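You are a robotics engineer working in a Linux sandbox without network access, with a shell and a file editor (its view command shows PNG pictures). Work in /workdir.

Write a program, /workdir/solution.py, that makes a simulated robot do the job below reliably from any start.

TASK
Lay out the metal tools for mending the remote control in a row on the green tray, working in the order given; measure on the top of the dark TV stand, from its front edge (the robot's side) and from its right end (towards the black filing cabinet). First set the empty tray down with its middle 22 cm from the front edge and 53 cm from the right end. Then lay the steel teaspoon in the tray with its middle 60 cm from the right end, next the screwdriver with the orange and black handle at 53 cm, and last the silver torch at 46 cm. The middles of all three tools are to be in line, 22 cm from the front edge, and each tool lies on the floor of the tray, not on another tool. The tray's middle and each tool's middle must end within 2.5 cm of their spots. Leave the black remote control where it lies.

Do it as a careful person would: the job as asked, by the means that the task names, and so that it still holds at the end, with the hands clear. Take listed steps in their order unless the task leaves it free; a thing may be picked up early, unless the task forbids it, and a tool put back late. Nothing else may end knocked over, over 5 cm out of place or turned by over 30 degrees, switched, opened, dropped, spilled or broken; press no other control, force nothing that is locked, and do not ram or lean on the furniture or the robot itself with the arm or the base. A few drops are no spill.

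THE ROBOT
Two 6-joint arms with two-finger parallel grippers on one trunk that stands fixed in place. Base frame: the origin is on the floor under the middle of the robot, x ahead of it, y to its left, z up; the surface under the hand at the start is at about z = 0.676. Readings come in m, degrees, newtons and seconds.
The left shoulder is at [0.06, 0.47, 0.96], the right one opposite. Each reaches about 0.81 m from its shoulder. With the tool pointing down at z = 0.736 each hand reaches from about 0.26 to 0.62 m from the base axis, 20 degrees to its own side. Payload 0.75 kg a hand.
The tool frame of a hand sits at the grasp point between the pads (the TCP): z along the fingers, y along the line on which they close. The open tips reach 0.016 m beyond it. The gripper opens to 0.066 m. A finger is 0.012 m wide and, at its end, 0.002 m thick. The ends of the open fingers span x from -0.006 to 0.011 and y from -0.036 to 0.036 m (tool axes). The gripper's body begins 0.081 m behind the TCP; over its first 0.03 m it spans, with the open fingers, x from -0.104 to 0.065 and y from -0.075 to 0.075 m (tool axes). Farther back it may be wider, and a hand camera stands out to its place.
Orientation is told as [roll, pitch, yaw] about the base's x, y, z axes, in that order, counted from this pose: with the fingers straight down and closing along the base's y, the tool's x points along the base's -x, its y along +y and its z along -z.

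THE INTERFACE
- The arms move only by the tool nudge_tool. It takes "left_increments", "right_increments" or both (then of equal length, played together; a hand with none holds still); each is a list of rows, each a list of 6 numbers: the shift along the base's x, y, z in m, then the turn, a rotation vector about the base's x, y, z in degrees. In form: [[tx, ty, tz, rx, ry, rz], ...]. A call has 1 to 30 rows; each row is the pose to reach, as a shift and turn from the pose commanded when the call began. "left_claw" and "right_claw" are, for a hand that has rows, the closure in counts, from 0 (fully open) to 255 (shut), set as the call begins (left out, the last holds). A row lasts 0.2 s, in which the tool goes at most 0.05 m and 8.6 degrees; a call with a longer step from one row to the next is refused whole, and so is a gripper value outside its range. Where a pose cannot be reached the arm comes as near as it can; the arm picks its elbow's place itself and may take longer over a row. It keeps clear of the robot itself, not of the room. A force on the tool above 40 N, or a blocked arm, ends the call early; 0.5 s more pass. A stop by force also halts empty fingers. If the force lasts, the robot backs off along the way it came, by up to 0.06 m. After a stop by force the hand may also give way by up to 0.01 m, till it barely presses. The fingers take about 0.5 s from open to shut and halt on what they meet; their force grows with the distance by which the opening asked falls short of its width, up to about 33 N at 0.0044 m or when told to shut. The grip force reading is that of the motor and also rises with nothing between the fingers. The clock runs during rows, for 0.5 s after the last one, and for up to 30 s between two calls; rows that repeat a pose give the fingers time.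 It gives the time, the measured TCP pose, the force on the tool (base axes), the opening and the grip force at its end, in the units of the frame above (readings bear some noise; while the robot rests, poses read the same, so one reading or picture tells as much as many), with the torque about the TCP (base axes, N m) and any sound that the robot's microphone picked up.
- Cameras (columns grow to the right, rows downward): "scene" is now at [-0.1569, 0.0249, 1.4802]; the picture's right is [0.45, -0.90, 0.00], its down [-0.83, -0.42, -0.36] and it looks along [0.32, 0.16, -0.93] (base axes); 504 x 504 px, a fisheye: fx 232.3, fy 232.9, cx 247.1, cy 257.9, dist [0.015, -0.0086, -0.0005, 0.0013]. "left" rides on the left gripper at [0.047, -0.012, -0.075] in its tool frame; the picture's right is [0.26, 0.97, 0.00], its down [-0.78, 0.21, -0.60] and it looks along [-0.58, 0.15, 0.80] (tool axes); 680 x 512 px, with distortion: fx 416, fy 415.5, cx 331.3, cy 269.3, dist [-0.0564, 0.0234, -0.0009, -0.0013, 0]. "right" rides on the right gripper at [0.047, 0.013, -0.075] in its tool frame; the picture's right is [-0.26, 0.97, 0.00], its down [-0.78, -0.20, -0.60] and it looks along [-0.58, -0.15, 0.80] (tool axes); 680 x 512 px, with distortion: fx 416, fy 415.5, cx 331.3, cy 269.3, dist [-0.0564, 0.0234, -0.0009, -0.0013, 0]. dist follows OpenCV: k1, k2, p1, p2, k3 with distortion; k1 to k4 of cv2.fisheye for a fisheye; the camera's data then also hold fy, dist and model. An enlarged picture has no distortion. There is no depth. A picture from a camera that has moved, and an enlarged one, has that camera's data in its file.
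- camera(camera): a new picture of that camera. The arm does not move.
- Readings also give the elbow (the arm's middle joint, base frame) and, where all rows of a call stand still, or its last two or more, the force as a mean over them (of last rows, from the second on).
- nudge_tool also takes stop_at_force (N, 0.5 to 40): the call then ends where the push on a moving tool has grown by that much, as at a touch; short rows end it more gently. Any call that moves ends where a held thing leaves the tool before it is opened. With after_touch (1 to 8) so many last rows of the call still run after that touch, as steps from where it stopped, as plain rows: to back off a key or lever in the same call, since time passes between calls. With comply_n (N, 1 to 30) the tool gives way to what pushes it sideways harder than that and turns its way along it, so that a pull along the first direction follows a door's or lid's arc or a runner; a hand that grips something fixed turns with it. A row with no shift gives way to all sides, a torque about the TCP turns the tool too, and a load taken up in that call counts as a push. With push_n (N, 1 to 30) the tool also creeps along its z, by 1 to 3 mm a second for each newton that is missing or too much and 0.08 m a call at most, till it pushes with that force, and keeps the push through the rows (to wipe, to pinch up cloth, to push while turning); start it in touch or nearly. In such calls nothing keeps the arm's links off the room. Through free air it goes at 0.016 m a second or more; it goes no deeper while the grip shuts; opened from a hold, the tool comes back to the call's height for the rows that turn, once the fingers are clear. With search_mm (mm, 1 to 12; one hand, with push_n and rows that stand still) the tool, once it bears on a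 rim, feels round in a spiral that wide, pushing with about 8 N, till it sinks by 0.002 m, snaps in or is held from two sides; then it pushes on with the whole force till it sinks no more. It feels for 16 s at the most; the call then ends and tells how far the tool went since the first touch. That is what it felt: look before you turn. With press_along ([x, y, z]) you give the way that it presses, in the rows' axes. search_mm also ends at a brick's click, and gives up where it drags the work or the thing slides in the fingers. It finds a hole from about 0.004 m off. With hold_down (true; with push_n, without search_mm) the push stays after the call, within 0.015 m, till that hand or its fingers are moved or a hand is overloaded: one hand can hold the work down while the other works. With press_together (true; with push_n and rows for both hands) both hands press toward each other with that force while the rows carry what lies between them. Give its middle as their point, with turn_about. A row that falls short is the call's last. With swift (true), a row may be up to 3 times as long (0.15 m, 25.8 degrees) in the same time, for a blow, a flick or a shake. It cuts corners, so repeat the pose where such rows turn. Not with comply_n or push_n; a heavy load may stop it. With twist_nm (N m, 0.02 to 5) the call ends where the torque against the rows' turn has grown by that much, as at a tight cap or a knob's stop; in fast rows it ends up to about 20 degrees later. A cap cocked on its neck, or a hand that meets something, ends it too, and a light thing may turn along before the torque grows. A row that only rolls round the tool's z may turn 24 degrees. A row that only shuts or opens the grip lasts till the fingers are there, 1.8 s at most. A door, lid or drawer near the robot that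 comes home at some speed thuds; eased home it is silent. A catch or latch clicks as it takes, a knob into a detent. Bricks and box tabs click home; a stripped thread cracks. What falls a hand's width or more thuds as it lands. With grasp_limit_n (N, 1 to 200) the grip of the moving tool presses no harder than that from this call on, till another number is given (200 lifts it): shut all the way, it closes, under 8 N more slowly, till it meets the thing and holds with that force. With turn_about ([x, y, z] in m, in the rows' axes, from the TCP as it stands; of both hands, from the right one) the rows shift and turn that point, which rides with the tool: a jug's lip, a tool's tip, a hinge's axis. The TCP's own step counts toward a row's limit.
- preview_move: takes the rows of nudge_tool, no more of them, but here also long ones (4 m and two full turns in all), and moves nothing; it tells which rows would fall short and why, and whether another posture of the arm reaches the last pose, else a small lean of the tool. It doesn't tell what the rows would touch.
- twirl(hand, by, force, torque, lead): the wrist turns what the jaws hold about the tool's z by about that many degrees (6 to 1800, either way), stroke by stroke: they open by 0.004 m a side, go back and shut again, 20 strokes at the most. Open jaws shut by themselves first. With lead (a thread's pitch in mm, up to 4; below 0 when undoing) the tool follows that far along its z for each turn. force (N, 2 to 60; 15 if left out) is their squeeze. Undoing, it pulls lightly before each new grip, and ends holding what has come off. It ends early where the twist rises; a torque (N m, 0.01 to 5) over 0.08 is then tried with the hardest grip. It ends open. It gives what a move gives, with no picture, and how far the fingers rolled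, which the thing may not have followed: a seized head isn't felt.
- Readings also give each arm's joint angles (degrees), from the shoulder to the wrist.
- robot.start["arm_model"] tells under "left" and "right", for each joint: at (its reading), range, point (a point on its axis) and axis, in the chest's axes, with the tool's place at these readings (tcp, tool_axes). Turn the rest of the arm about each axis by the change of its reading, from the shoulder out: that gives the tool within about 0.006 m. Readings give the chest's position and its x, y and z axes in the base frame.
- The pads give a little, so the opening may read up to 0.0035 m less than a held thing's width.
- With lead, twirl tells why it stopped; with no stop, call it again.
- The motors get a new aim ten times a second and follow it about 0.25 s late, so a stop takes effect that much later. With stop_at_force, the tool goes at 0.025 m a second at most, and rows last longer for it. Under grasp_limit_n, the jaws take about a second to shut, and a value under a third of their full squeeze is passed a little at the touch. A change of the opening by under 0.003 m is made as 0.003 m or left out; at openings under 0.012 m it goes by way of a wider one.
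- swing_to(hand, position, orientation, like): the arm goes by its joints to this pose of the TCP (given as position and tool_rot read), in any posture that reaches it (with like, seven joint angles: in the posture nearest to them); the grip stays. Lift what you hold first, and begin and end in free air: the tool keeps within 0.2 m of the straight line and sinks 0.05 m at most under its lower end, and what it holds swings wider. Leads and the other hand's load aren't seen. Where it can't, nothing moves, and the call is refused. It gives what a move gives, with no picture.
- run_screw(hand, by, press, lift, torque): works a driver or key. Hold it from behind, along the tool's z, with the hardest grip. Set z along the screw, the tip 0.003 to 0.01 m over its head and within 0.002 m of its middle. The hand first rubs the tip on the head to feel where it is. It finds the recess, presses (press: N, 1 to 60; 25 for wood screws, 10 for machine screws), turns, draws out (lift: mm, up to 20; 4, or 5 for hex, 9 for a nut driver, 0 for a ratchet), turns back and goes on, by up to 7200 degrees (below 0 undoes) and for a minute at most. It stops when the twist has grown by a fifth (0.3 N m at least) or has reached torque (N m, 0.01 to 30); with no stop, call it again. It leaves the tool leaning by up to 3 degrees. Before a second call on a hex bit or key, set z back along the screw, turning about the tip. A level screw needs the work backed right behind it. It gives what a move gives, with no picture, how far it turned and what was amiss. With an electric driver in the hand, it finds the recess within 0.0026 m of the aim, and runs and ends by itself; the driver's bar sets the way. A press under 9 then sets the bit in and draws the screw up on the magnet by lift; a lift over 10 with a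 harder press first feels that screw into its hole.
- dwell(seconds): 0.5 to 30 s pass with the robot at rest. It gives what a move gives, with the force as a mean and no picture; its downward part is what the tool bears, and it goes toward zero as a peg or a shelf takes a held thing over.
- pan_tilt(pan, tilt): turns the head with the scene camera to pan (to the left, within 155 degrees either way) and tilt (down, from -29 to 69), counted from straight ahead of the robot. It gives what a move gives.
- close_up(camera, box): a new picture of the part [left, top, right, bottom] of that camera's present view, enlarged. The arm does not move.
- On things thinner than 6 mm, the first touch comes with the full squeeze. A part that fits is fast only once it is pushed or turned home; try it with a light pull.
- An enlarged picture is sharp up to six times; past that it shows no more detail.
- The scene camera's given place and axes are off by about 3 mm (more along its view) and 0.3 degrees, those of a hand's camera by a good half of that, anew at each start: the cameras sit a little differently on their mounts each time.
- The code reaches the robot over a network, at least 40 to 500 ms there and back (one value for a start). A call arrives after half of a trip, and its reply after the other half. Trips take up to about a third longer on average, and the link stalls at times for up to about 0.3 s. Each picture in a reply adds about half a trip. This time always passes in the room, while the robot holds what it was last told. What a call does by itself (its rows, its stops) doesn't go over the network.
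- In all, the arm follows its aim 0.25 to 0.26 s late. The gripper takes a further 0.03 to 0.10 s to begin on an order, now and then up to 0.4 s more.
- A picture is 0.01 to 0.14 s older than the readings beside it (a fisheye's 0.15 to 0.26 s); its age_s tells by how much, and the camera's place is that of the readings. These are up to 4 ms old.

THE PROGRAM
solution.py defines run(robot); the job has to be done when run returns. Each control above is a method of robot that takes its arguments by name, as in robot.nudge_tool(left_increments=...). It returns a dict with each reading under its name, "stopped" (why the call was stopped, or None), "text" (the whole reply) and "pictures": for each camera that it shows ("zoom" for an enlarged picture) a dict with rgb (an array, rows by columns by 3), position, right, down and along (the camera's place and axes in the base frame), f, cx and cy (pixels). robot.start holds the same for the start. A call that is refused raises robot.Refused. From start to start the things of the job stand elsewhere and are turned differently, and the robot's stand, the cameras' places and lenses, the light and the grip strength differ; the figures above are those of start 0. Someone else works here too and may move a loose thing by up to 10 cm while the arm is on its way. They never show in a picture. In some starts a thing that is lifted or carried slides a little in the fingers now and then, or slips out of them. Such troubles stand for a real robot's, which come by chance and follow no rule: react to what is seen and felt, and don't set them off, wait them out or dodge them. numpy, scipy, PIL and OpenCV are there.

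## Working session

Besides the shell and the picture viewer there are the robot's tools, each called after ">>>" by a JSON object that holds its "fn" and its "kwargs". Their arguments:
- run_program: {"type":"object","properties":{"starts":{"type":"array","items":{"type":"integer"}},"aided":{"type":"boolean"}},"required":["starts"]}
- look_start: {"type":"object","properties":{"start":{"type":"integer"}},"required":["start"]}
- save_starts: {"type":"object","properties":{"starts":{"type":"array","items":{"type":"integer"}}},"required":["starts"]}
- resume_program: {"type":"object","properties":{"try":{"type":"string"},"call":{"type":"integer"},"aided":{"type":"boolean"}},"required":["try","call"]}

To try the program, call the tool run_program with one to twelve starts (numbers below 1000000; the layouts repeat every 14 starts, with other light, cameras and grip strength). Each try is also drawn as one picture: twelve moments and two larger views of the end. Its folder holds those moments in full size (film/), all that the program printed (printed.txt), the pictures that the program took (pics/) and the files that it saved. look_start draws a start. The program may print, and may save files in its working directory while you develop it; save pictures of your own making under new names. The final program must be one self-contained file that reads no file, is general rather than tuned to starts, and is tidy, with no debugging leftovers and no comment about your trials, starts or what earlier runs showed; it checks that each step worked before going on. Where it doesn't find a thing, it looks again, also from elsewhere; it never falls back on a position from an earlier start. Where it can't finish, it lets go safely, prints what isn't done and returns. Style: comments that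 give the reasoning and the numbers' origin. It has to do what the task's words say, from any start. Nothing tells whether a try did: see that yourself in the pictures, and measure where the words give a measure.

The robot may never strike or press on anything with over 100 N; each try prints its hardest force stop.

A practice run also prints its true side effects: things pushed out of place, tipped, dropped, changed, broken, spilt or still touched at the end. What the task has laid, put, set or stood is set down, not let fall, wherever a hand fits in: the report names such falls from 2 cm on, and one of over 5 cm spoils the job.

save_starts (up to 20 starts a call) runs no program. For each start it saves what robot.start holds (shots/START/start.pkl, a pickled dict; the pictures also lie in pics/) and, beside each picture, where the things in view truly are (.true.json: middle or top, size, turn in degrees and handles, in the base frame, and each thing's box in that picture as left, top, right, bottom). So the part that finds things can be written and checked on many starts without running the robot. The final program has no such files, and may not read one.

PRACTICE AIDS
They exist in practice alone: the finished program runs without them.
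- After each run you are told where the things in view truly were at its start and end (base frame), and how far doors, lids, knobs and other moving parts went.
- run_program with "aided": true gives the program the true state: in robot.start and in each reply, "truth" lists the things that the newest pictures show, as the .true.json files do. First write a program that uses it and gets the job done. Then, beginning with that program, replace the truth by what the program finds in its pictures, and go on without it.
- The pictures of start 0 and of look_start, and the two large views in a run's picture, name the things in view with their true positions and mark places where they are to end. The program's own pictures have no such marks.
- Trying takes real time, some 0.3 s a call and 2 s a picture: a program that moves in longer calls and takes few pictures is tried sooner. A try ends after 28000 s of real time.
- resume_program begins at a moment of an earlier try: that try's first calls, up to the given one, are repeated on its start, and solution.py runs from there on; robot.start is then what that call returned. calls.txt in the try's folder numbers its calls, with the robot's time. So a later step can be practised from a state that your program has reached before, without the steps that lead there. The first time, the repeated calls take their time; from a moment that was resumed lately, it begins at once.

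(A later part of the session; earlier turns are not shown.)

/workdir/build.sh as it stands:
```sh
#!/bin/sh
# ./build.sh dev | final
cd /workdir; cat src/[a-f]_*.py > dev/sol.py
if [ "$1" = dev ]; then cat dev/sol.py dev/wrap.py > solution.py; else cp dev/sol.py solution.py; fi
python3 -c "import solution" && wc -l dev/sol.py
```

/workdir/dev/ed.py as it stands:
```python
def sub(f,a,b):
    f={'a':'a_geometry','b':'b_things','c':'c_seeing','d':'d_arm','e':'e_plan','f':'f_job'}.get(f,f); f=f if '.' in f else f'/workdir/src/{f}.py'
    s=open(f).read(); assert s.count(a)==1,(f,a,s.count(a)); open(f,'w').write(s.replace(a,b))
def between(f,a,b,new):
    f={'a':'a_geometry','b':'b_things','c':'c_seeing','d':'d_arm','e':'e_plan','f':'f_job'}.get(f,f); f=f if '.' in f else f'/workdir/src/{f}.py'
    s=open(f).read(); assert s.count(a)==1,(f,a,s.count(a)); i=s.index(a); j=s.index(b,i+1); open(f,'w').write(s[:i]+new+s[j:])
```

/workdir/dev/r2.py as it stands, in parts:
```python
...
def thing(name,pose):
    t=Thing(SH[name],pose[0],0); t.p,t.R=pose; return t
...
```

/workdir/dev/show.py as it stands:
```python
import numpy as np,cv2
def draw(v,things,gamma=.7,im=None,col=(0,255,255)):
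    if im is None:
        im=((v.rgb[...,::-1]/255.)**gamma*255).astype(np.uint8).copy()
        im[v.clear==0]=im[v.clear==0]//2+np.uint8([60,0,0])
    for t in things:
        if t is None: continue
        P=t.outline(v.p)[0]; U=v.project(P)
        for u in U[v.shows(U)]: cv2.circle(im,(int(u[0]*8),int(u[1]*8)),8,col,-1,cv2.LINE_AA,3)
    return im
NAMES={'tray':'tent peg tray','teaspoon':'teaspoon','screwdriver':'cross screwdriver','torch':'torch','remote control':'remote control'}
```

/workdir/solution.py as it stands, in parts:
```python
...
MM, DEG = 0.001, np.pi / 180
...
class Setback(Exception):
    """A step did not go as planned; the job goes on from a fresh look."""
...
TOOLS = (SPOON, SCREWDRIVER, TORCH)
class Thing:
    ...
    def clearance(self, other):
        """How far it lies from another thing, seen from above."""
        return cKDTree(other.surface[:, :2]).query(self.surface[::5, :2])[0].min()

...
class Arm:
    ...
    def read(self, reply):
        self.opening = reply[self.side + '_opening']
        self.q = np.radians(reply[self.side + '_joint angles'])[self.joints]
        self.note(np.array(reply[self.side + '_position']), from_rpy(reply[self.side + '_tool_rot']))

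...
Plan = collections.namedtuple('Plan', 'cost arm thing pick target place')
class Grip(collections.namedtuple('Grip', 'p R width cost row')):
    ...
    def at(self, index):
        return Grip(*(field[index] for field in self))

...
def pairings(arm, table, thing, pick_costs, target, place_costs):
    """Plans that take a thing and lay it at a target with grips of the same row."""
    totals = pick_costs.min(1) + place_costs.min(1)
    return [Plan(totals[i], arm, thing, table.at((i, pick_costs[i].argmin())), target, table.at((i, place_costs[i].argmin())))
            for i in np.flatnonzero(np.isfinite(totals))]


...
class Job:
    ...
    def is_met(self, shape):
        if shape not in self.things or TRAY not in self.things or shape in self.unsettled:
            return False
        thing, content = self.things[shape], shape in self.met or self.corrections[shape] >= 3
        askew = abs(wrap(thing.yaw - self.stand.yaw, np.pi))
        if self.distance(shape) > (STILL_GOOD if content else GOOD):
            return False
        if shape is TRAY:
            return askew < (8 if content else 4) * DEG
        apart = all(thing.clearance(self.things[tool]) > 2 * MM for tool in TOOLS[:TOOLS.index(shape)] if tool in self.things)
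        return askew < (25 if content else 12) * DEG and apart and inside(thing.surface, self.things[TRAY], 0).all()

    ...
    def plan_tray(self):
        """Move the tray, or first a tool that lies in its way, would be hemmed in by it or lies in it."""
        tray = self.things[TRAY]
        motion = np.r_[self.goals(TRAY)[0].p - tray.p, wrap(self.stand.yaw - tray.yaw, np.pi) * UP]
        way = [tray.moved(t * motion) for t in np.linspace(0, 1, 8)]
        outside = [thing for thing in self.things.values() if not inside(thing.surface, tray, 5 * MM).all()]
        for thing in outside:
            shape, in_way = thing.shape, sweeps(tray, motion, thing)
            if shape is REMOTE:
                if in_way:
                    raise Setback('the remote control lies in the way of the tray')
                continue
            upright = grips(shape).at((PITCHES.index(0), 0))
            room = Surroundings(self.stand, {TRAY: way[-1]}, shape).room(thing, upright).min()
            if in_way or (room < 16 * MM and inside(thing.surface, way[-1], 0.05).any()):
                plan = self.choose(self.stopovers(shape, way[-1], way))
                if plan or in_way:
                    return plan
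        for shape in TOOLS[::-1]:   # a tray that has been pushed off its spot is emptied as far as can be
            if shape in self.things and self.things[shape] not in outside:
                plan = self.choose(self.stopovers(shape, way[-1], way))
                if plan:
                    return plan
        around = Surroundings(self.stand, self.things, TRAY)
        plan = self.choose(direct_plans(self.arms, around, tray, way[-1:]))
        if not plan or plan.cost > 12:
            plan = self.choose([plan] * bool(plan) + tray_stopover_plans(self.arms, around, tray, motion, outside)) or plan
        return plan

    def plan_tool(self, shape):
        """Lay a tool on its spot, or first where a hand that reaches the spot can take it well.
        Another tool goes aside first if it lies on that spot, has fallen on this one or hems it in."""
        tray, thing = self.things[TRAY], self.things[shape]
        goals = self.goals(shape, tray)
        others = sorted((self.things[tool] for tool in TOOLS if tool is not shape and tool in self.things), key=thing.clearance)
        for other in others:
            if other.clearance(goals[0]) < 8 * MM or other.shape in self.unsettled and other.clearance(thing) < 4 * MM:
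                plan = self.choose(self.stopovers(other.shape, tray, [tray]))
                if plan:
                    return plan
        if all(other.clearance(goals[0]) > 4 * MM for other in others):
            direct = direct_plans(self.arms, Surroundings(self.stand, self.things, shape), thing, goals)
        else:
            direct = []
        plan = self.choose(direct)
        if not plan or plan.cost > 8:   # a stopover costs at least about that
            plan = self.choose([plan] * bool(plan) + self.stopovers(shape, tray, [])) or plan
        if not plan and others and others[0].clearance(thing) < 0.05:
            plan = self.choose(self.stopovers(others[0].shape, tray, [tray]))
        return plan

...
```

View /workdir/runs/022_start1413/film.png

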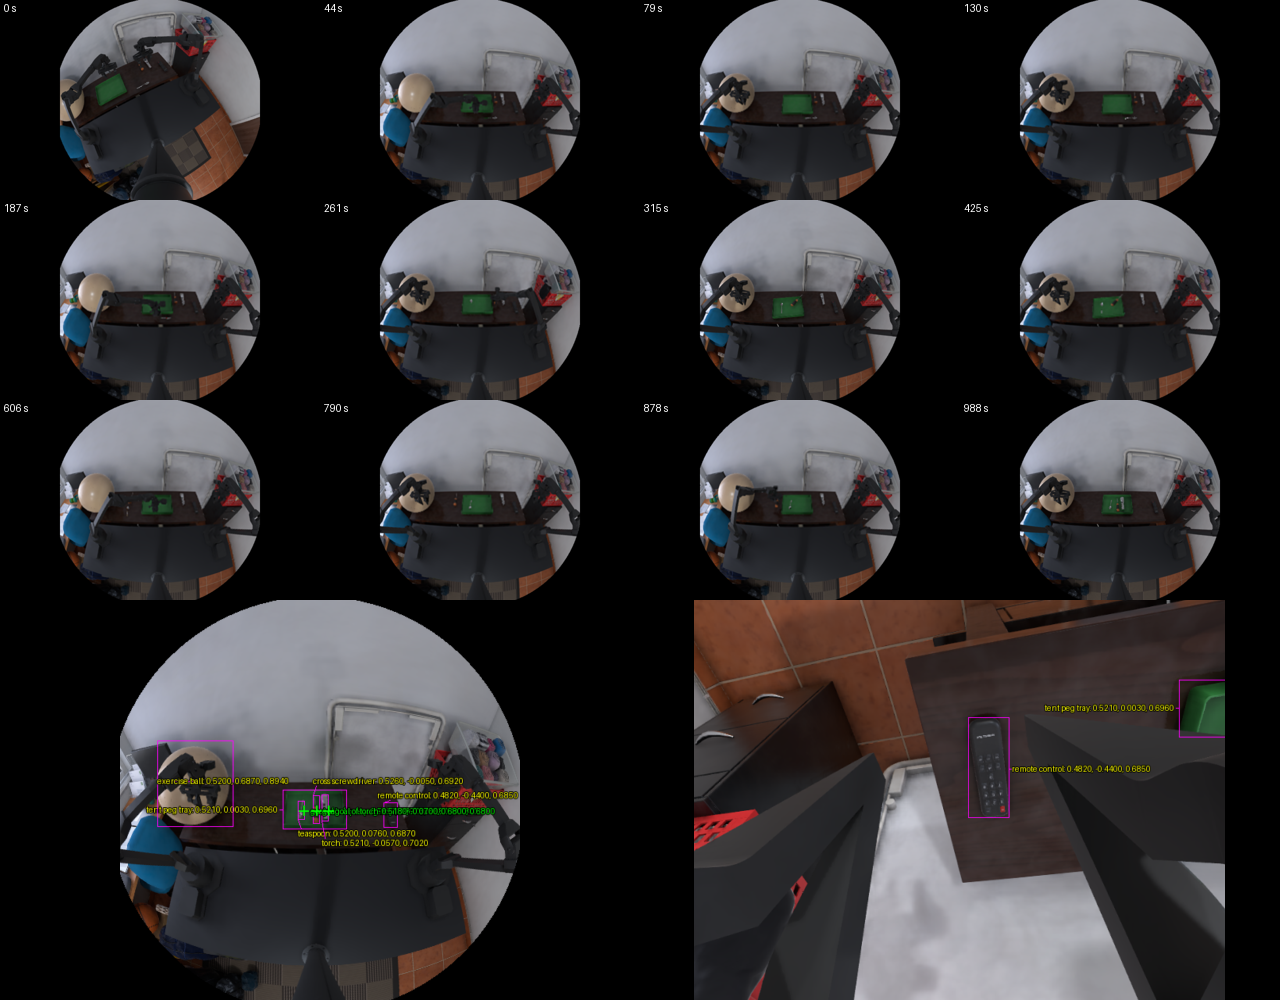

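```bash
cd /workdir; ./build.sh final; python3 -m pyflakes solution.py 2>&1 | head; awk '{ if (length($0)>125) print FILENAME": "FNR": "length($0) }' solution.py; grep -n -i -E "start [0-9]|trial|debug|run[s ]|pickle|open\(|truth|sabot|earlier" solution.py; python3 - <<'E'
import ast,re
s=open('solution.py').read(); t=ast.parse(s)
names=set()
for n in ast.walk(t):
    if isinstance(n,(ast.FunctionDef,ast.ClassDef)): names.add(n.name)
for n in t.body:
    if isinstance(n,ast.Assign):
        for x in ast.walk(n.targets[0]):
            if isinstance(x,ast.Name): names.add(x.id)
    if isinstance(n,(ast.Import,ast.ImportFrom)):
        for a in n.names: names.add(a.asname or a.name)
print('used once:',[n for n in names if len(re.findall(r'\b'+re.escape(n)+r'\b',s))<2])
E
grep -n "#" solution.py | cut -c1-170 | grep -v -- "-----" | sed 's/^\([0-9]*\):.*# /\1 /' | head -120
```

```text
1417 dev/sol.py
python3.13: No module named pyflakes
solution.py: 907: 126
solution.py: 1290: 126
solution.py: 1347: 128
used once: ['run']
21 tool axes at roll = pitch = yaw = 0
22 height of the stand's top, from the robot's description
82 0 where the view is blocked
92 the tangential terms stay under a pixel and are left out
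112 What changes inward across an outline, as weights on (brightness, greenness, redness).
121 places along a tool, in mm, where it may be taken, with their costs
146 Sizes as measured in enlarged pictures. A tool is best taken at its balance point, or it swivels
147 between the pads; for the spoon that is the neck, which arches 10 mm over the ground.
163 the robot's deck hides the front edge from the head camera
164 the part right of the exercise ball, which rests on the stand
165 from the front edge, from the right end
167 The task's spots: (from the front edge, from the right end), in the task's order.
219 Its flat tail mirrors the ground, so what shows is the upper rim of the tail.
230 dark on wood shows no edge
290 pixels plus the shapes' error
310 Random draws from the prior, ranked on a blurred picture, give the starts for the fine fit.
356 Leaning is believed only on a clearly better fit, and needs a prop beyond the balance point.
465 a spoon that mirrors the tray scores little more, wood grain less
468 any edge half fits the thin spoon
493 Where the spoon mirrors the dark robot, it is black with bright streaks.
495 The most distinct come first, and what is found is blanked.
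502 The remote is as dark as the wood, but grey instead of brown, and has one red key.
537 Out of the head camera's sight of the top; the left hand also keeps off the exercise ball.
539 A finger's cross-sections from the tip up: z, x from and to, y from and to beyond the opening.
541 How far friction holds each joint back from its aim, and how far the shoulder sags per metre of
542 reach, as aims and readings differ.
545 Spread of the errors between read and true pose: six joint zeros, lean of the arm's foot, shift
546 and turn against the head camera's frame, shift and turn of the hand camera on its mount.
549 What those errors leave unexplained from one picture to the next.
639 The turn about the vertical goes the way round that keeps the wrist inside its range.
645 a wrist may fall that far short
655 a row may go 50 mm and 8.6 degrees
660 20 rows turn less than half a turn
675 less is not worth a reversal
682 a part of it is chance
747 Besides the camera, each thing may move by the little that its place is unsure.
762 a larger turn is fitted again from where it led
771 upper arm or forearm; wrist to grasp point (from the arm model)
772 elbow bent by 34 degrees; straighter, friction alone trips the force stop
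773 upper arm from the vertical, 4 degrees short of its limit
774 a straight wrist lines up two joints, which then swing wildly
775 the robot's deck, with a margin
776 nearer than this the head camera does not see the stand
777 along the tool's x
778 from this height the hand camera sees a whole tool
779 how far a tool is lifted where its way is free, and to clear the 40 mm rim
780 held by one wall, the tray hangs up to 8 degrees
782 a tool's grips at its balance point, with little roll
811 (point, heading, width, the fingertips' height over the ground, cost)
812 held off the middle or by a short wall it sags more
817 a deep grip is safer; a shallow one leaves the lower fingertip room to roll
822 rolled jaws tip the flat spoon on its edge
868 on a rolled hand the lower finger sinks as it opens, and would drag the tray along
874 the wall is just behind
898 Each shortfall counts by its square, in units of what is barely worth avoiding.
980 Tried are the spots that both arms reach best, and those nearest to the tool.
997 The task allows 25 mm and the head camera measures to about 6 mm. A thing is laid again while it
998 is over GOOD off; once the job has gone on from it, only when it is over STILL_GOOD off.
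1001 Poses (x, y, heading) from which the left hand looks over the stand; mirrored for the right.
1017 the grip that a hand is shut with
1018 still to be set down by hand, wherever they lie: what has slipped, for one
1082 Pushed along its own edges a thing still half fits, so a better fit nearby is sought too.
1084 from afar a tool may have been seen end for end
1100 it slides and swivels between the pads
1132 The jaws open more to the side with more room; shutting, they push the thing to their middle.
1137 in two stages, so a finger that lands on something presses lightly
1146 Fallen on its face it has its handle flat on the ground, so the fingertips go down to that.
1181 swivelled far, it would catch on the rim
1185 less is within the picture's doubt
1203 aim off by as much as it has slid
1206 the joints reverse on the way down, which is better learnt in free air
1211 more than it can have slid between the pads
1258 back to where it came from
1303 else the grip itself is at fault
1331 a tray that has been pushed off its spot is emptied as far as can be
1358 a stopover costs at least about that
1381 To keep the task's order, what comes later and lies in the tray already is laid anew.
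1402 the last from a fit that degenerates
```

```bash
cd /workdir; python3 - <<'E'
import sys; sys.path.insert(0,'dev')
from ed import *
sub('f',"""                if in_way:
                    raise Setback('the remote control lies in the way of the tray')
""","""                if in_way:
                    print('the remote control lies in the way of the tray')
                    return None
""")
sub('e',"""    return [Plan(totals[i], arm, thing, table.at((i, pick_costs[i].argmin())), target, table.at((i, place_costs[i].argmin())))
            for i in np.flatnonzero(np.isfinite(totals))]""",
"""    picks, places = pick_costs.argmin(1), place_costs.argmin(1)
    return [Plan(totals[i], arm, thing, table.at((i, picks[i])), target, table.at((i, places[i])))
            for i in np.flatnonzero(np.isfinite(totals))]""")
sub('f',"""        apart = all(thing.clearance(self.things[tool]) > 2 * MM for tool in TOOLS[:TOOLS.index(shape)] if tool in self.things)
""","""        earlier = [self.things[tool] for tool in TOOLS[:TOOLS.index(shape)] if tool in self.things]
        apart = all(thing.clearance(other) > 2 * MM for other in earlier)
""")
sub('f',"""        others = sorted((self.things[tool] for tool in TOOLS if tool is not shape and tool in self.things), key=thing.clearance)
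""","""        others = [self.things[tool] for tool in TOOLS if tool is not shape and tool in self.things]
        others.sort(key=thing.clearance)
""")
E
./build.sh final; export OMP_NUM_THREADS=1; timeout 500 python3 dev/p1.py | cut -c1-60; md5sum solution.py; grep -c "development wrapper" solution.py
```

```text
1421 dev/sol.py
0 True l:tray c0 g0-p-10 r0,0 ->0.52,0.10,0 | l:teas c1 g0+p
1 True l:tray c2 g0-p-10 r0,0 ->0.47,0.00,0 | r:teas c5 g0-p
2 True r:scre c9 g0+p-10 r0,0 ->0.52,-0.17,0 | l:teas c10 g0
3 True l:tray c2 g0-p-20 r0,0 ->0.52,0.00,0 | r:teas c9 g0-p
4 True r:scre c8 g0+p-20 r0,0 ->0.57,-0.25,0 | r:teas c5 g0-
5 True l:tray c6 g7+p0 r0,0 ->0.42,0.00,0 | r:teas c6 g0+p-1
6 True r:scre c29 g0-p30 r0,0 ->0.36,-0.35,90 | l:tray c2 g0
7 True r:scre c9 g0+p-10 r0,0 ->0.52,-0.17,0 | l:teas c17 g1
8 True l:tray c3 g0-p-20 r0,0 ->0.52,0.00,0 | r:teas c9 g0-p
9 True l:tray c1 g0-p0 r0,0 ->0.47,0.05,0 | r:teas c4 g0-p0 
10 True r:scre c25 g0+p-20 r0,0 ->0.50,-0.15,0 | l:tray c0 g
11 True r:scre c6 g0+p-10 r0,0 ->0.52,-0.25,0 | l:teas c15 g
12 True l:tray c2 g0-p-20 r0,0 ->0.52,0.00,0 | r:teas c9 g0-
13 True l:tray c3 g0-p-10 r0,0 ->0.52,0.00,0 | r:teas c8 g0-
e5e2264bcdb249b8bbf72ece61da82e9  solution.py
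0
```

>>> {"fn": "run_program", "kwargs": {"starts": [5000,5001,5002,5003,5004,5005,5006,5007,5008,5009,5010,5011], "aided": false}}

```text
start 5000: the program ran to its end; ended at 346 s after 238 calls; force stops 0; side effects: none; picture: runs/023_start5000/film.png
truly, at the start (base frame, m): tent peg tray middle [0.41, 0.28, 0.696], turned 0.0 degrees; tv stand top top [0.423, 0.029, 0.676], turned -90.0 degrees; teaspoon middle [0.296, -0.074, 0.683], turned -90.0 degrees; cross screwdriver middle [0.551, -0.157, 0.691], turned 0.0 degrees; torch middle [0.368, -0.248, 0.698], turned 0.0 degrees; remote control middle [0.42, -0.348, 0.685], turned -90.0 degrees
truly, at the end (base frame, m): tent peg tray middle [0.427, 0.044, 0.696], turned 1.0 degrees; tv stand top top [0.423, 0.029, 0.676], turned -90.0 degrees; teaspoon middle [0.429, 0.116, 0.687], turned -179.0 degrees; cross screwdriver middle [0.427, 0.054, 0.695], turned 1.0 degrees; torch middle [0.43, -0.024, 0.702], turned -178.0 degrees; remote control middle [0.42, -0.348, 0.685], turned -90.0 degrees; exercise ball middle [0.42, 0.737, 0.894], turned -90.0 degrees
right hand: screwdriver to x 0.523, y -0.160
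left hand: teaspoon to x 0.579, y 0.410
left hand: tray to x 0.421, y 0.059
left hand: teaspoon to x 0.424, y 0.129
the left arm stopped: stopped in row 3 (left hand): the held thing left the tool; the commanded pose is now the measured one
left hand: teaspoon to x 0.424, y 0.129
right hand: screwdriver to x 0.425, y 0.059
right hand: torch to x 0.425, y -0.011
Done: tray 11 mm off, teaspoon 9 mm off, screwdriver 5 mm off, torch 9 mm off.

start 5001: the program ran to its end; ended at 457 s after 248 calls; force stops 0; side effects: none; picture: runs/023_start5001/film.png
truly, at the start (base frame, m): tent peg tray middle [0.56, 0.136, 0.696], turned 0.0 degrees; tv stand top top [0.523, -0.021, 0.676], turned -90.0 degrees; teaspoon middle [0.336, -0.27, 0.683], turned -90.0 degrees; cross screwdriver middle [0.524, -0.31, 0.691], turned 0.0 degrees; torch middle [0.531, -0.376, 0.698], turned 0.0 degrees; remote control middle [0.482, -0.44, 0.685], turned -90.0 degrees
truly, at the end (base frame, m): tent peg tray middle [0.518, 0.005, 0.696], turned 0.0 degrees; tv stand top top [0.523, -0.021, 0.676], turned -90.0 degrees; teaspoon middle [0.519, 0.077, 0.687], turned 1.0 degrees; cross screwdriver middle [0.524, 0.005, 0.695], turned -1.0 degrees; torch middle [0.524, -0.071, 0.702], turned 1.0 degrees; remote control middle [0.482, -0.44, 0.685], turned -90.0 degrees; exercise ball middle [0.52, 0.687, 0.894], turned -90.0 degrees
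left hand: tray to x 0.518, y 0.015
right hand: teaspoon to x 0.338, y 0.006
the teaspoon has moved
right hand: teaspoon to x 0.338, y -0.024
left hand: teaspoon to x 0.518, y 0.085
the left arm stopped: stopped in row 3 (left hand): the held thing left the tool; the commanded pose is now the measured one
left hand: teaspoon to x 0.518, y 0.085
right hand: screwdriver to x 0.356, y -0.384
right hand: screwdriver to x 0.518, y 0.015
right hand: torch to x 0.518, y -0.055
Done: tray 2 mm off, teaspoon 2 mm off, screwdriver 3 mm off, torch 9 mm off.

start 5002: the program ran to its end; ended at 334 s after 208 calls; force stops 0; side effects: none; picture: runs/023_start5002/film.png
truly, at the start (base frame, m): tent peg tray middle [0.457, 0.28, 0.696], turned 0.0 degrees; tv stand top top [0.473, -0.021, 0.676], turned -90.0 degrees; teaspoon middle [0.345, -0.154, 0.683], turned -90.0 degrees; cross screwdriver middle [0.608, -0.193, 0.691], turned 0.0 degrees; torch middle [0.498, -0.325, 0.698], turned 0.0 degrees; remote control middle [0.515, -0.44, 0.685], turned -90.0 degrees
truly, at the end (base frame, m): tent peg tray middle [0.475, 0.001, 0.696], turned 0.0 degrees; tv stand top top [0.473, -0.021, 0.676], turned -90.0 degrees; teaspoon middle [0.476, 0.063, 0.687], turned 0.0 degrees; cross screwdriver middle [0.472, 0.006, 0.695], turned 1.0 degrees; torch middle [0.471, -0.062, 0.702], turned 1.0 degrees; exercise ball middle [0.47, 0.687, 0.894], turned -90.0 degrees; remote control middle [0.515, -0.44, 0.685], turned -90.0 degrees
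right hand: screwdriver to x 0.572, y -0.249
right hand: teaspoon to x 0.290, y -0.011
left hand: tray to x 0.470, y 0.000
left hand: teaspoon to x 0.472, y 0.071
right hand: screwdriver to x 0.473, y 0.001
right hand: torch to x 0.474, y -0.069
Done: tray 6 mm off, teaspoon 10 mm off, screwdriver 6 mm off, torch 7 mm off.

start 5003: the program ran to its end; ended at 321 s after 201 calls; force stops 0; side effects: none; picture: runs/023_start5003/film.png
truly, at the start (base frame, m): tent peg tray middle [0.386, 0.122, 0.696], turned 0.0 degrees; tv stand top top [0.423, -0.021, 0.676], turned -90.0 degrees; teaspoon middle [0.274, -0.218, 0.683], turned -90.0 degrees; cross screwdriver middle [0.424, -0.229, 0.691], turned 0.0 degrees; torch middle [0.392, -0.37, 0.698], turned 0.0 degrees; remote control middle [0.42, -0.495, 0.685], turned -90.0 degrees
truly, at the end (base frame, m): tent peg tray middle [0.422, 0.001, 0.696], turned 0.0 degrees; tv stand top top [0.423, -0.021, 0.676], turned -90.0 degrees; teaspoon middle [0.426, 0.067, 0.687], turned 3.0 degrees; cross screwdriver middle [0.421, 0.003, 0.695], turned 0.0 degrees; torch middle [0.427, -0.07, 0.702], turned -180.0 degrees; exercise ball middle [0.42, 0.687, 0.894], turned -90.0 degrees; remote control middle [0.42, -0.495, 0.685], turned -90.0 degrees
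left hand: tray to x 0.424, y 0.000
right hand: teaspoon to x 0.344, y -0.010
the right arm stopped: stopped in row 3 (right hand): the held thing left the tool; the commanded pose is now the measured one
right hand: teaspoon to x 0.344, y -0.040
left hand: teaspoon to x 0.424, y 0.070
right hand: screwdriver to x 0.425, y 0.000
right hand: torch to x 0.425, y -0.070
Done: tray 2 mm off, teaspoon 5 mm off, screwdriver 3 mm off, torch 4 mm off.

start 5004: the program ran to its end; ended at 561 s after 367 calls; force stops 0; side effects: none; picture: runs/023_start5004/film.png
truly, at the start (base frame, m): tent peg tray middle [0.486, 0.299, 0.696], turned 0.0 degrees; tv stand top top [0.523, 0.029, 0.676], turned -90.0 degrees; teaspoon middle [0.398, -0.197, 0.683], turned -90.0 degrees; cross screwdriver middle [0.666, -0.148, 0.691], turned 0.0 degrees; torch middle [0.576, -0.242, 0.698], turned 0.0 degrees; remote control middle [0.52, -0.365, 0.685], turned -90.0 degrees
truly, at the end (base frame, m): tent peg tray middle [0.526, 0.043, 0.696], turned 0.0 degrees; tv stand top top [0.523, 0.029, 0.676], turned -90.0 degrees; teaspoon middle [0.535, 0.117, 0.688], turned 179.0 degrees; cross screwdriver middle [0.526, 0.055, 0.695], turned 0.0 degrees; torch middle [0.523, -0.024, 0.702], turned 1.0 degrees
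right hand: screwdriver to x 0.547, y -0.169
the right arm stopped: stopped in row 7 (right hand): the held thing left the tool; the commanded pose is now the measured one
right hand: screwdriver to x 0.527, y -0.168
left hand: tray to x 0.528, y 0.052
right hand: teaspoon to x 0.348, y 0.012
left hand: teaspoon to x 0.529, y 0.122
the left arm stopped: stopped in row 11 (left hand): the held thing left the tool; the commanded pose is now the measured one
left hand: teaspoon to x 0.529, y 0.122
the teaspoon lies otherwise than it seemed
left hand: teaspoon to x 0.409, y 0.282
left hand: teaspoon to x 0.529, y 0.122
the teaspoon lies otherwise than it seemed
left hand: teaspoon to x 0.529, y 0.122
left hand: teaspoon to x 0.529, y 0.122
right hand: screwdriver to x 0.528, y -0.018
left hand: screwdriver to x 0.529, y 0.052
right hand: torch to x 0.530, y -0.018
Done: tray 9 mm off, teaspoon 8 mm off, screwdriver 4 mm off, torch 5 mm off.

start 5005: the program ran to its end; ended at 379 s after 217 calls; force stops 0; side effects: none; picture: runs/023_start5005/film.png
truly, at the start (base frame, m): tent peg tray middle [0.386, 0.149, 0.696], turned 0.0 degrees; tv stand top top [0.423, 0.029, 0.676], turned -90.0 degrees; teaspoon middle [0.297, -0.138, 0.683], turned -90.0 degrees; cross screwdriver middle [0.498, -0.15, 0.691], turned 0.0 degrees; torch middle [0.469, -0.253, 0.698], turned 0.0 degrees; remote control middle [0.42, -0.334, 0.685], turned -90.0 degrees
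truly, at the end (base frame, m): tent peg tray middle [0.423, 0.048, 0.696], turned -1.0 degrees; tv stand top top [0.423, 0.029, 0.676], turned -90.0 degrees; teaspoon middle [0.429, 0.122, 0.687], turned 2.0 degrees; cross screwdriver middle [0.423, 0.058, 0.695], turned -1.0 degrees; torch middle [0.42, -0.012, 0.702], turned 0.0 degrees; remote control middle [0.42, -0.334, 0.685], turned -90.0 degrees; exercise ball middle [0.42, 0.737, 0.894], turned -90.0 degrees
right hand: screwdriver to x 0.520, y -0.171
left hand: teaspoon to x 0.561, y 0.399
left hand: tray to x 0.420, y 0.050
left hand: teaspoon to x 0.423, y 0.120
right hand: screwdriver to x 0.422, y 0.049
right hand: torch to x 0.422, y -0.020
Done: tray 4 mm off, teaspoon 8 mm off, screwdriver 8 mm off, torch 8 mm off.

start 5006: the program ran to its end; ended at 340 s after 217 calls; force stops 0; side effects: none; picture: runs/023_start5006/film.png
truly, at the start (base frame, m): tent peg tray middle [0.504, 0.263, 0.696], turned 0.0 degrees; tv stand top top [0.523, -0.021, 0.676], turned -90.0 degrees; teaspoon middle [0.313, -0.19, 0.683], turned -90.0 degrees; cross screwdriver middle [0.57, -0.233, 0.691], turned 0.0 degrees; torch middle [0.578, -0.3, 0.698], turned 0.0 degrees; remote control middle [0.551, -0.44, 0.685], turned -90.0 degrees
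truly, at the end (base frame, m): tent peg tray middle [0.524, -0.005, 0.696], turned -1.0 degrees; tv stand top top [0.523, -0.021, 0.676], turned -90.0 degrees; teaspoon middle [0.528, 0.067, 0.687], turned -2.0 degrees; cross screwdriver middle [0.521, 0.001, 0.695], turned -2.0 degrees; torch middle [0.522, -0.063, 0.702], turned 0.0 degrees; exercise ball middle [0.52, 0.687, 0.894], turned -90.0 degrees
left hand: tray to x 0.531, y 0.002
the tray is not where it was seen
left hand: tray to x 0.521, y 0.159
left hand: tray to x 0.531, y 0.002
right hand: teaspoon to x 0.351, y -0.068
left hand: teaspoon to x 0.532, y 0.072
right hand: screwdriver to x 0.532, y 0.002
right hand: torch to x 0.532, y -0.068
Done: tray 6 mm off, teaspoon 6 mm off, screwdriver 1 mm off, torch 6 mm off.

start 5007: the program ran to its end; ended at 274 s after 188 calls; force stops 0; side effects: none; picture: runs/023_start5007/film.png
truly, at the start (base frame, m): tent peg tray middle [0.434, 0.173, 0.696], turned 0.0 degrees; tv stand top top [0.473, 0.029, 0.676], turned -90.0 degrees; teaspoon middle [0.361, -0.281, 0.683], turned -90.0 degrees; cross screwdriver middle [0.54, -0.195, 0.691], turned 0.0 degrees; torch middle [0.586, -0.346, 0.698], turned 0.0 degrees; remote control middle [0.47, -0.462, 0.685], turned -90.0 degrees
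truly, at the end (base frame, m): tent peg tray middle [0.475, 0.052, 0.696], turned 0.0 degrees; tv stand top top [0.473, 0.029, 0.676], turned -90.0 degrees; teaspoon middle [0.477, 0.114, 0.687], turned -3.0 degrees; cross screwdriver middle [0.474, 0.051, 0.695], turned -2.0 degrees; torch middle [0.474, -0.012, 0.702], turned 0.0 degrees; remote control middle [0.47, -0.462, 0.685], turned -90.0 degrees
left hand: tray to x 0.473, y 0.055
the tray lies otherwise than it seemed
left hand: tray to x 0.473, y 0.055
right hand: teaspoon to x 0.293, y -0.045
left hand: teaspoon to x 0.475, y 0.126
right hand: screwdriver to x 0.475, y 0.056
right hand: torch to x 0.476, y -0.014
Done: tray 5 mm off, teaspoon 11 mm off, screwdriver 3 mm off, torch 7 mm off.

start 5008: the program ran to its end; ended at 530 s after 362 calls; force stops 0; side effects: none; picture: runs/023_start5008/film.png
truly, at the start (base frame, m): tent peg tray middle [0.486, 0.169, 0.696], turned 0.0 degrees; tv stand top top [0.523, 0.079, 0.676], turned -90.0 degrees; teaspoon middle [0.36, -0.238, 0.683], turned -90.0 degrees; cross screwdriver middle [0.595, -0.104, 0.691], turned 0.0 degrees; torch middle [0.504, -0.276, 0.698], turned 0.0 degrees; remote control middle [0.556, -0.34, 0.685], turned -90.0 degrees
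truly, at the end (base frame, m): tent peg tray middle [0.526, 0.103, 0.696], turned 1.0 degrees; tv stand top top [0.523, 0.079, 0.676], turned -90.0 degrees; teaspoon middle [0.523, 0.171, 0.687], turned -179.0 degrees; cross screwdriver middle [0.522, 0.106, 0.693], turned 3.0 degrees; torch middle [0.523, 0.03, 0.702], turned -1.0 degrees
right hand: screwdriver to x 0.495, y -0.145
left hand: tray to x 0.515, y 0.105
right hand: teaspoon to x 0.335, y 0.005
left hand: teaspoon to x 0.516, y 0.175
right hand: screwdriver to x 0.515, y 0.005
the right arm stopped: stopped in row 6 (right hand): the held thing left the tool; the commanded pose is now the measured one
right hand: screwdriver to x 0.355, y -0.055
right hand: screwdriver to x 0.515, y 0.005
left hand: screwdriver to x 0.516, y 0.105
right hand: torch to x 0.335, y -0.055
left hand: torch to x 0.519, y 0.035
left hand: torch to x 0.519, y 0.035
Done: tray 8 mm off, teaspoon 4 mm off, screwdriver 5 mm off, torch 6 mm off.

start 5009: the program ran to its end; ended at 383 s after 245 calls; force stops 0; side effects: none; picture: runs/023_start5009/film.png
truly, at the start (base frame, m): tent peg tray middle [0.392, 0.264, 0.696], turned 0.0 degrees; tv stand top top [0.423, -0.021, 0.676], turned -90.0 degrees; teaspoon middle [0.295, -0.104, 0.683], turned -90.0 degrees; cross screwdriver middle [0.538, -0.201, 0.691], turned 0.0 degrees; torch middle [0.443, -0.323, 0.698], turned 0.0 degrees; remote control middle [0.42, -0.388, 0.685], turned -90.0 degrees
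truly, at the end (base frame, m): tent peg tray middle [0.422, 0.003, 0.696], turned 0.0 degrees; tv stand top top [0.423, -0.021, 0.676], turned -90.0 degrees; teaspoon middle [0.424, 0.068, 0.687], turned -1.0 degrees; cross screwdriver middle [0.424, 0.008, 0.695], turned 0.0 degrees; torch middle [0.419, -0.064, 0.702], turned 0.0 degrees; exercise ball middle [0.42, 0.687, 0.894], turned -90.0 degrees; remote control middle [0.42, -0.388, 0.685], turned -90.0 degrees
right hand: screwdriver to x 0.522, y -0.247
left hand: teaspoon to x 0.583, y 0.353
left hand: tray to x 0.422, y 0.003
left hand: teaspoon to x 0.423, y 0.073
right hand: screwdriver to x 0.423, y 0.003
right hand: torch to x 0.423, y -0.067
the torch does not seem to sit well in the fingers
right hand: torch to x 0.423, y -0.067
Done: tray 2 mm off, teaspoon 6 mm off, screwdriver 6 mm off, torch 2 mm off.

start 5010: the program ran to its end; ended at 304 s after 193 calls; force stops 0; side effects: none; picture: runs/023_start5010/film.png
truly, at the start (base frame, m): tent peg tray middle [0.546, 0.215, 0.696], turned 0.0 degrees; tv stand top top [0.523, -0.021, 0.676], turned -90.0 degrees; teaspoon middle [0.331, -0.195, 0.683], turned -90.0 degrees; cross screwdriver middle [0.575, -0.253, 0.691], turned 0.0 degrees; torch middle [0.568, -0.304, 0.698], turned 0.0 degrees; remote control middle [0.52, -0.395, 0.685], turned -90.0 degrees
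truly, at the end (base frame, m): tent peg tray middle [0.521, 0.005, 0.696], turned 0.0 degrees; tv stand top top [0.523, -0.021, 0.676], turned -90.0 degrees; teaspoon middle [0.525, 0.073, 0.687], turned 3.0 degrees; cross screwdriver middle [0.518, 0.008, 0.695], turned -1.0 degrees; torch middle [0.521, -0.059, 0.702], turned 0.0 degrees; exercise ball middle [0.52, 0.687, 0.894], turned -90.0 degrees
left hand: tray to x 0.512, y 0.014
right hand: teaspoon to x 0.332, y -0.027
the teaspoon lies otherwise than it seemed
right hand: teaspoon to x 0.332, y -0.027
the teaspoon lies otherwise than it seemed
right hand: teaspoon to x 0.332, y 0.003
left hand: teaspoon to x 0.513, y 0.084
right hand: screwdriver to x 0.513, y 0.014
right hand: torch to x 0.514, y -0.056
Done: tray 4 mm off, teaspoon 8 mm off, screwdriver 2 mm off, torch 5 mm off.

start 5011: the program ran to its end; ended at 250 s after 178 calls; force stops 0; side effects: none; picture: runs/023_start5011/film.png
truly, at the start (base frame, m): tent peg tray middle [0.489, 0.204, 0.696], turned 0.0 degrees; tv stand top top [0.523, -0.021, 0.676], turned -90.0 degrees; teaspoon middle [0.347, -0.132, 0.683], turned -90.0 degrees; cross screwdriver middle [0.637, -0.216, 0.691], turned 0.0 degrees; torch middle [0.591, -0.304, 0.698], turned 0.0 degrees; remote control middle [0.482, -0.44, 0.685], turned -90.0 degrees
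truly, at the end (base frame, m): tent peg tray middle [0.52, -0.001, 0.696], turned -1.0 degrees; tv stand top top [0.523, -0.021, 0.676], turned -90.0 degrees; teaspoon middle [0.526, 0.069, 0.687], turned 0.0 degrees; cross screwdriver middle [0.523, 0.008, 0.695], turned 0.0 degrees; torch middle [0.519, -0.058, 0.702], turned 0.0 degrees; remote control middle [0.482, -0.44, 0.685], turned -90.0 degrees; exercise ball middle [0.52, 0.687, 0.894], turned -90.0 degrees
left hand: tray to x 0.518, y 0.004
right hand: teaspoon to x 0.338, y -0.036
left hand: teaspoon to x 0.519, y 0.074
right hand: screwdriver to x 0.518, y 0.004
right hand: torch to x 0.518, y -0.066
Done: tray 2 mm off, teaspoon 5 mm off, screwdriver 6 mm off, torch 10 mm off.
```

```bash
cd /workdir; cat > dev/check.py <<'E'
import numpy as np
# start: stand top xy, then true end xy of tray, teaspoon, screwdriver, torch (mm), copied from the reports
D={5000:(423,29, 427,44, 429,116, 427,54, 430,-24),5001:(523,-21, 518,5, 519,77, 524,5, 524,-71),5002:(473,-21, 475,1, 476,63, 472,6, 471,-62),
5003:(423,-21, 422,1, 426,67, 421,3, 427,-70),5004:(523,29, 526,43, 535,117, 526,55, 523,-24),5005:(423,29, 423,48, 429,122, 423,58, 420,-12),
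5006:(523,-21, 524,-5, 528,67, 521,1, 522,-63),5007:(473,29, 475,52, 477,114, 474,51, 474,-12),5008:(523,79, 526,103, 523,171, 522,106, 523,30),
5009:(423,-21, 422,3, 424,68, 424,8, 419,-64),5010:(523,-21, 521,5, 525,73, 518,8, 521,-59),5011:(523,-21, 520,-1, 526,69, 523,8, 519,-58)}
E=[]
for s,v in D.items():
    g=np.array(v[:2])+[-5,21]; e=np.reshape(v[2:],(4,2))-g-[[0,0],[0,70],[0,0],[0,-70]]; E.append(e); print(s,np.linalg.norm(e,axis=1).round())
E=np.array(E); print('mean',E.mean(0).round(1).tolist(),'sd',E.std(0).round(1).tolist(),'max',np.linalg.norm(E,axis=2).max())
E
python3 dev/check.py; ls runs/023_start5004/pics | tail -8; python3 - <<'E'
import glob,cv2,numpy as np
ims=[]
for s in range(5000,5012):
    f=sorted(glob.glob(f'/workdir/runs/023_start{s}/pics/*zoom*.png'))[-1]; im=cv2.resize(cv2.imread(f),(400,400),interpolation=cv2.INTER_AREA)
    cv2.putText(im,str(s),(5,25),0,.8,(0,0,255),2); ims.append(im)
cv2.imwrite('/workdir/tmp/m.jpg',np.vstack([np.hstack(ims[i:i+4]) for i in (0,4,8)]))
E
```

```text
5000 [11. 12. 10. 13.]
5001 [5. 7. 8. 6.]
5002 [ 7. 11.  7.  9.]
5003 [4. 9. 4. 9.]
5004 [11. 17.  9.  6.]
5005 [ 5. 11.  9.  8.]
5006 [ 8. 10.  3.  8.]
5007 [ 7. 11.  6. 10.]
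5008 [9. 5. 7. 5.]
5009 [ 5.  6. 10.  6.]
5010 [ 6.  8.  8. 11.]
5011 [ 2.  8.  9. 12.]
mean [[5.2, -0.1], [8.4, -1.3], [4.9, 5.2], [4.8, 4.2]] sd [[2.6, 4.0], [3.7, 3.8], [2.3, 2.5], [3.1, 5.5]] max 17.26267650163207
396_right.json
396_right.png
408_zoom.json
408_zoom.png
409_zoom.json
409_zoom.png
410_zoom.json
410_zoom.png
```

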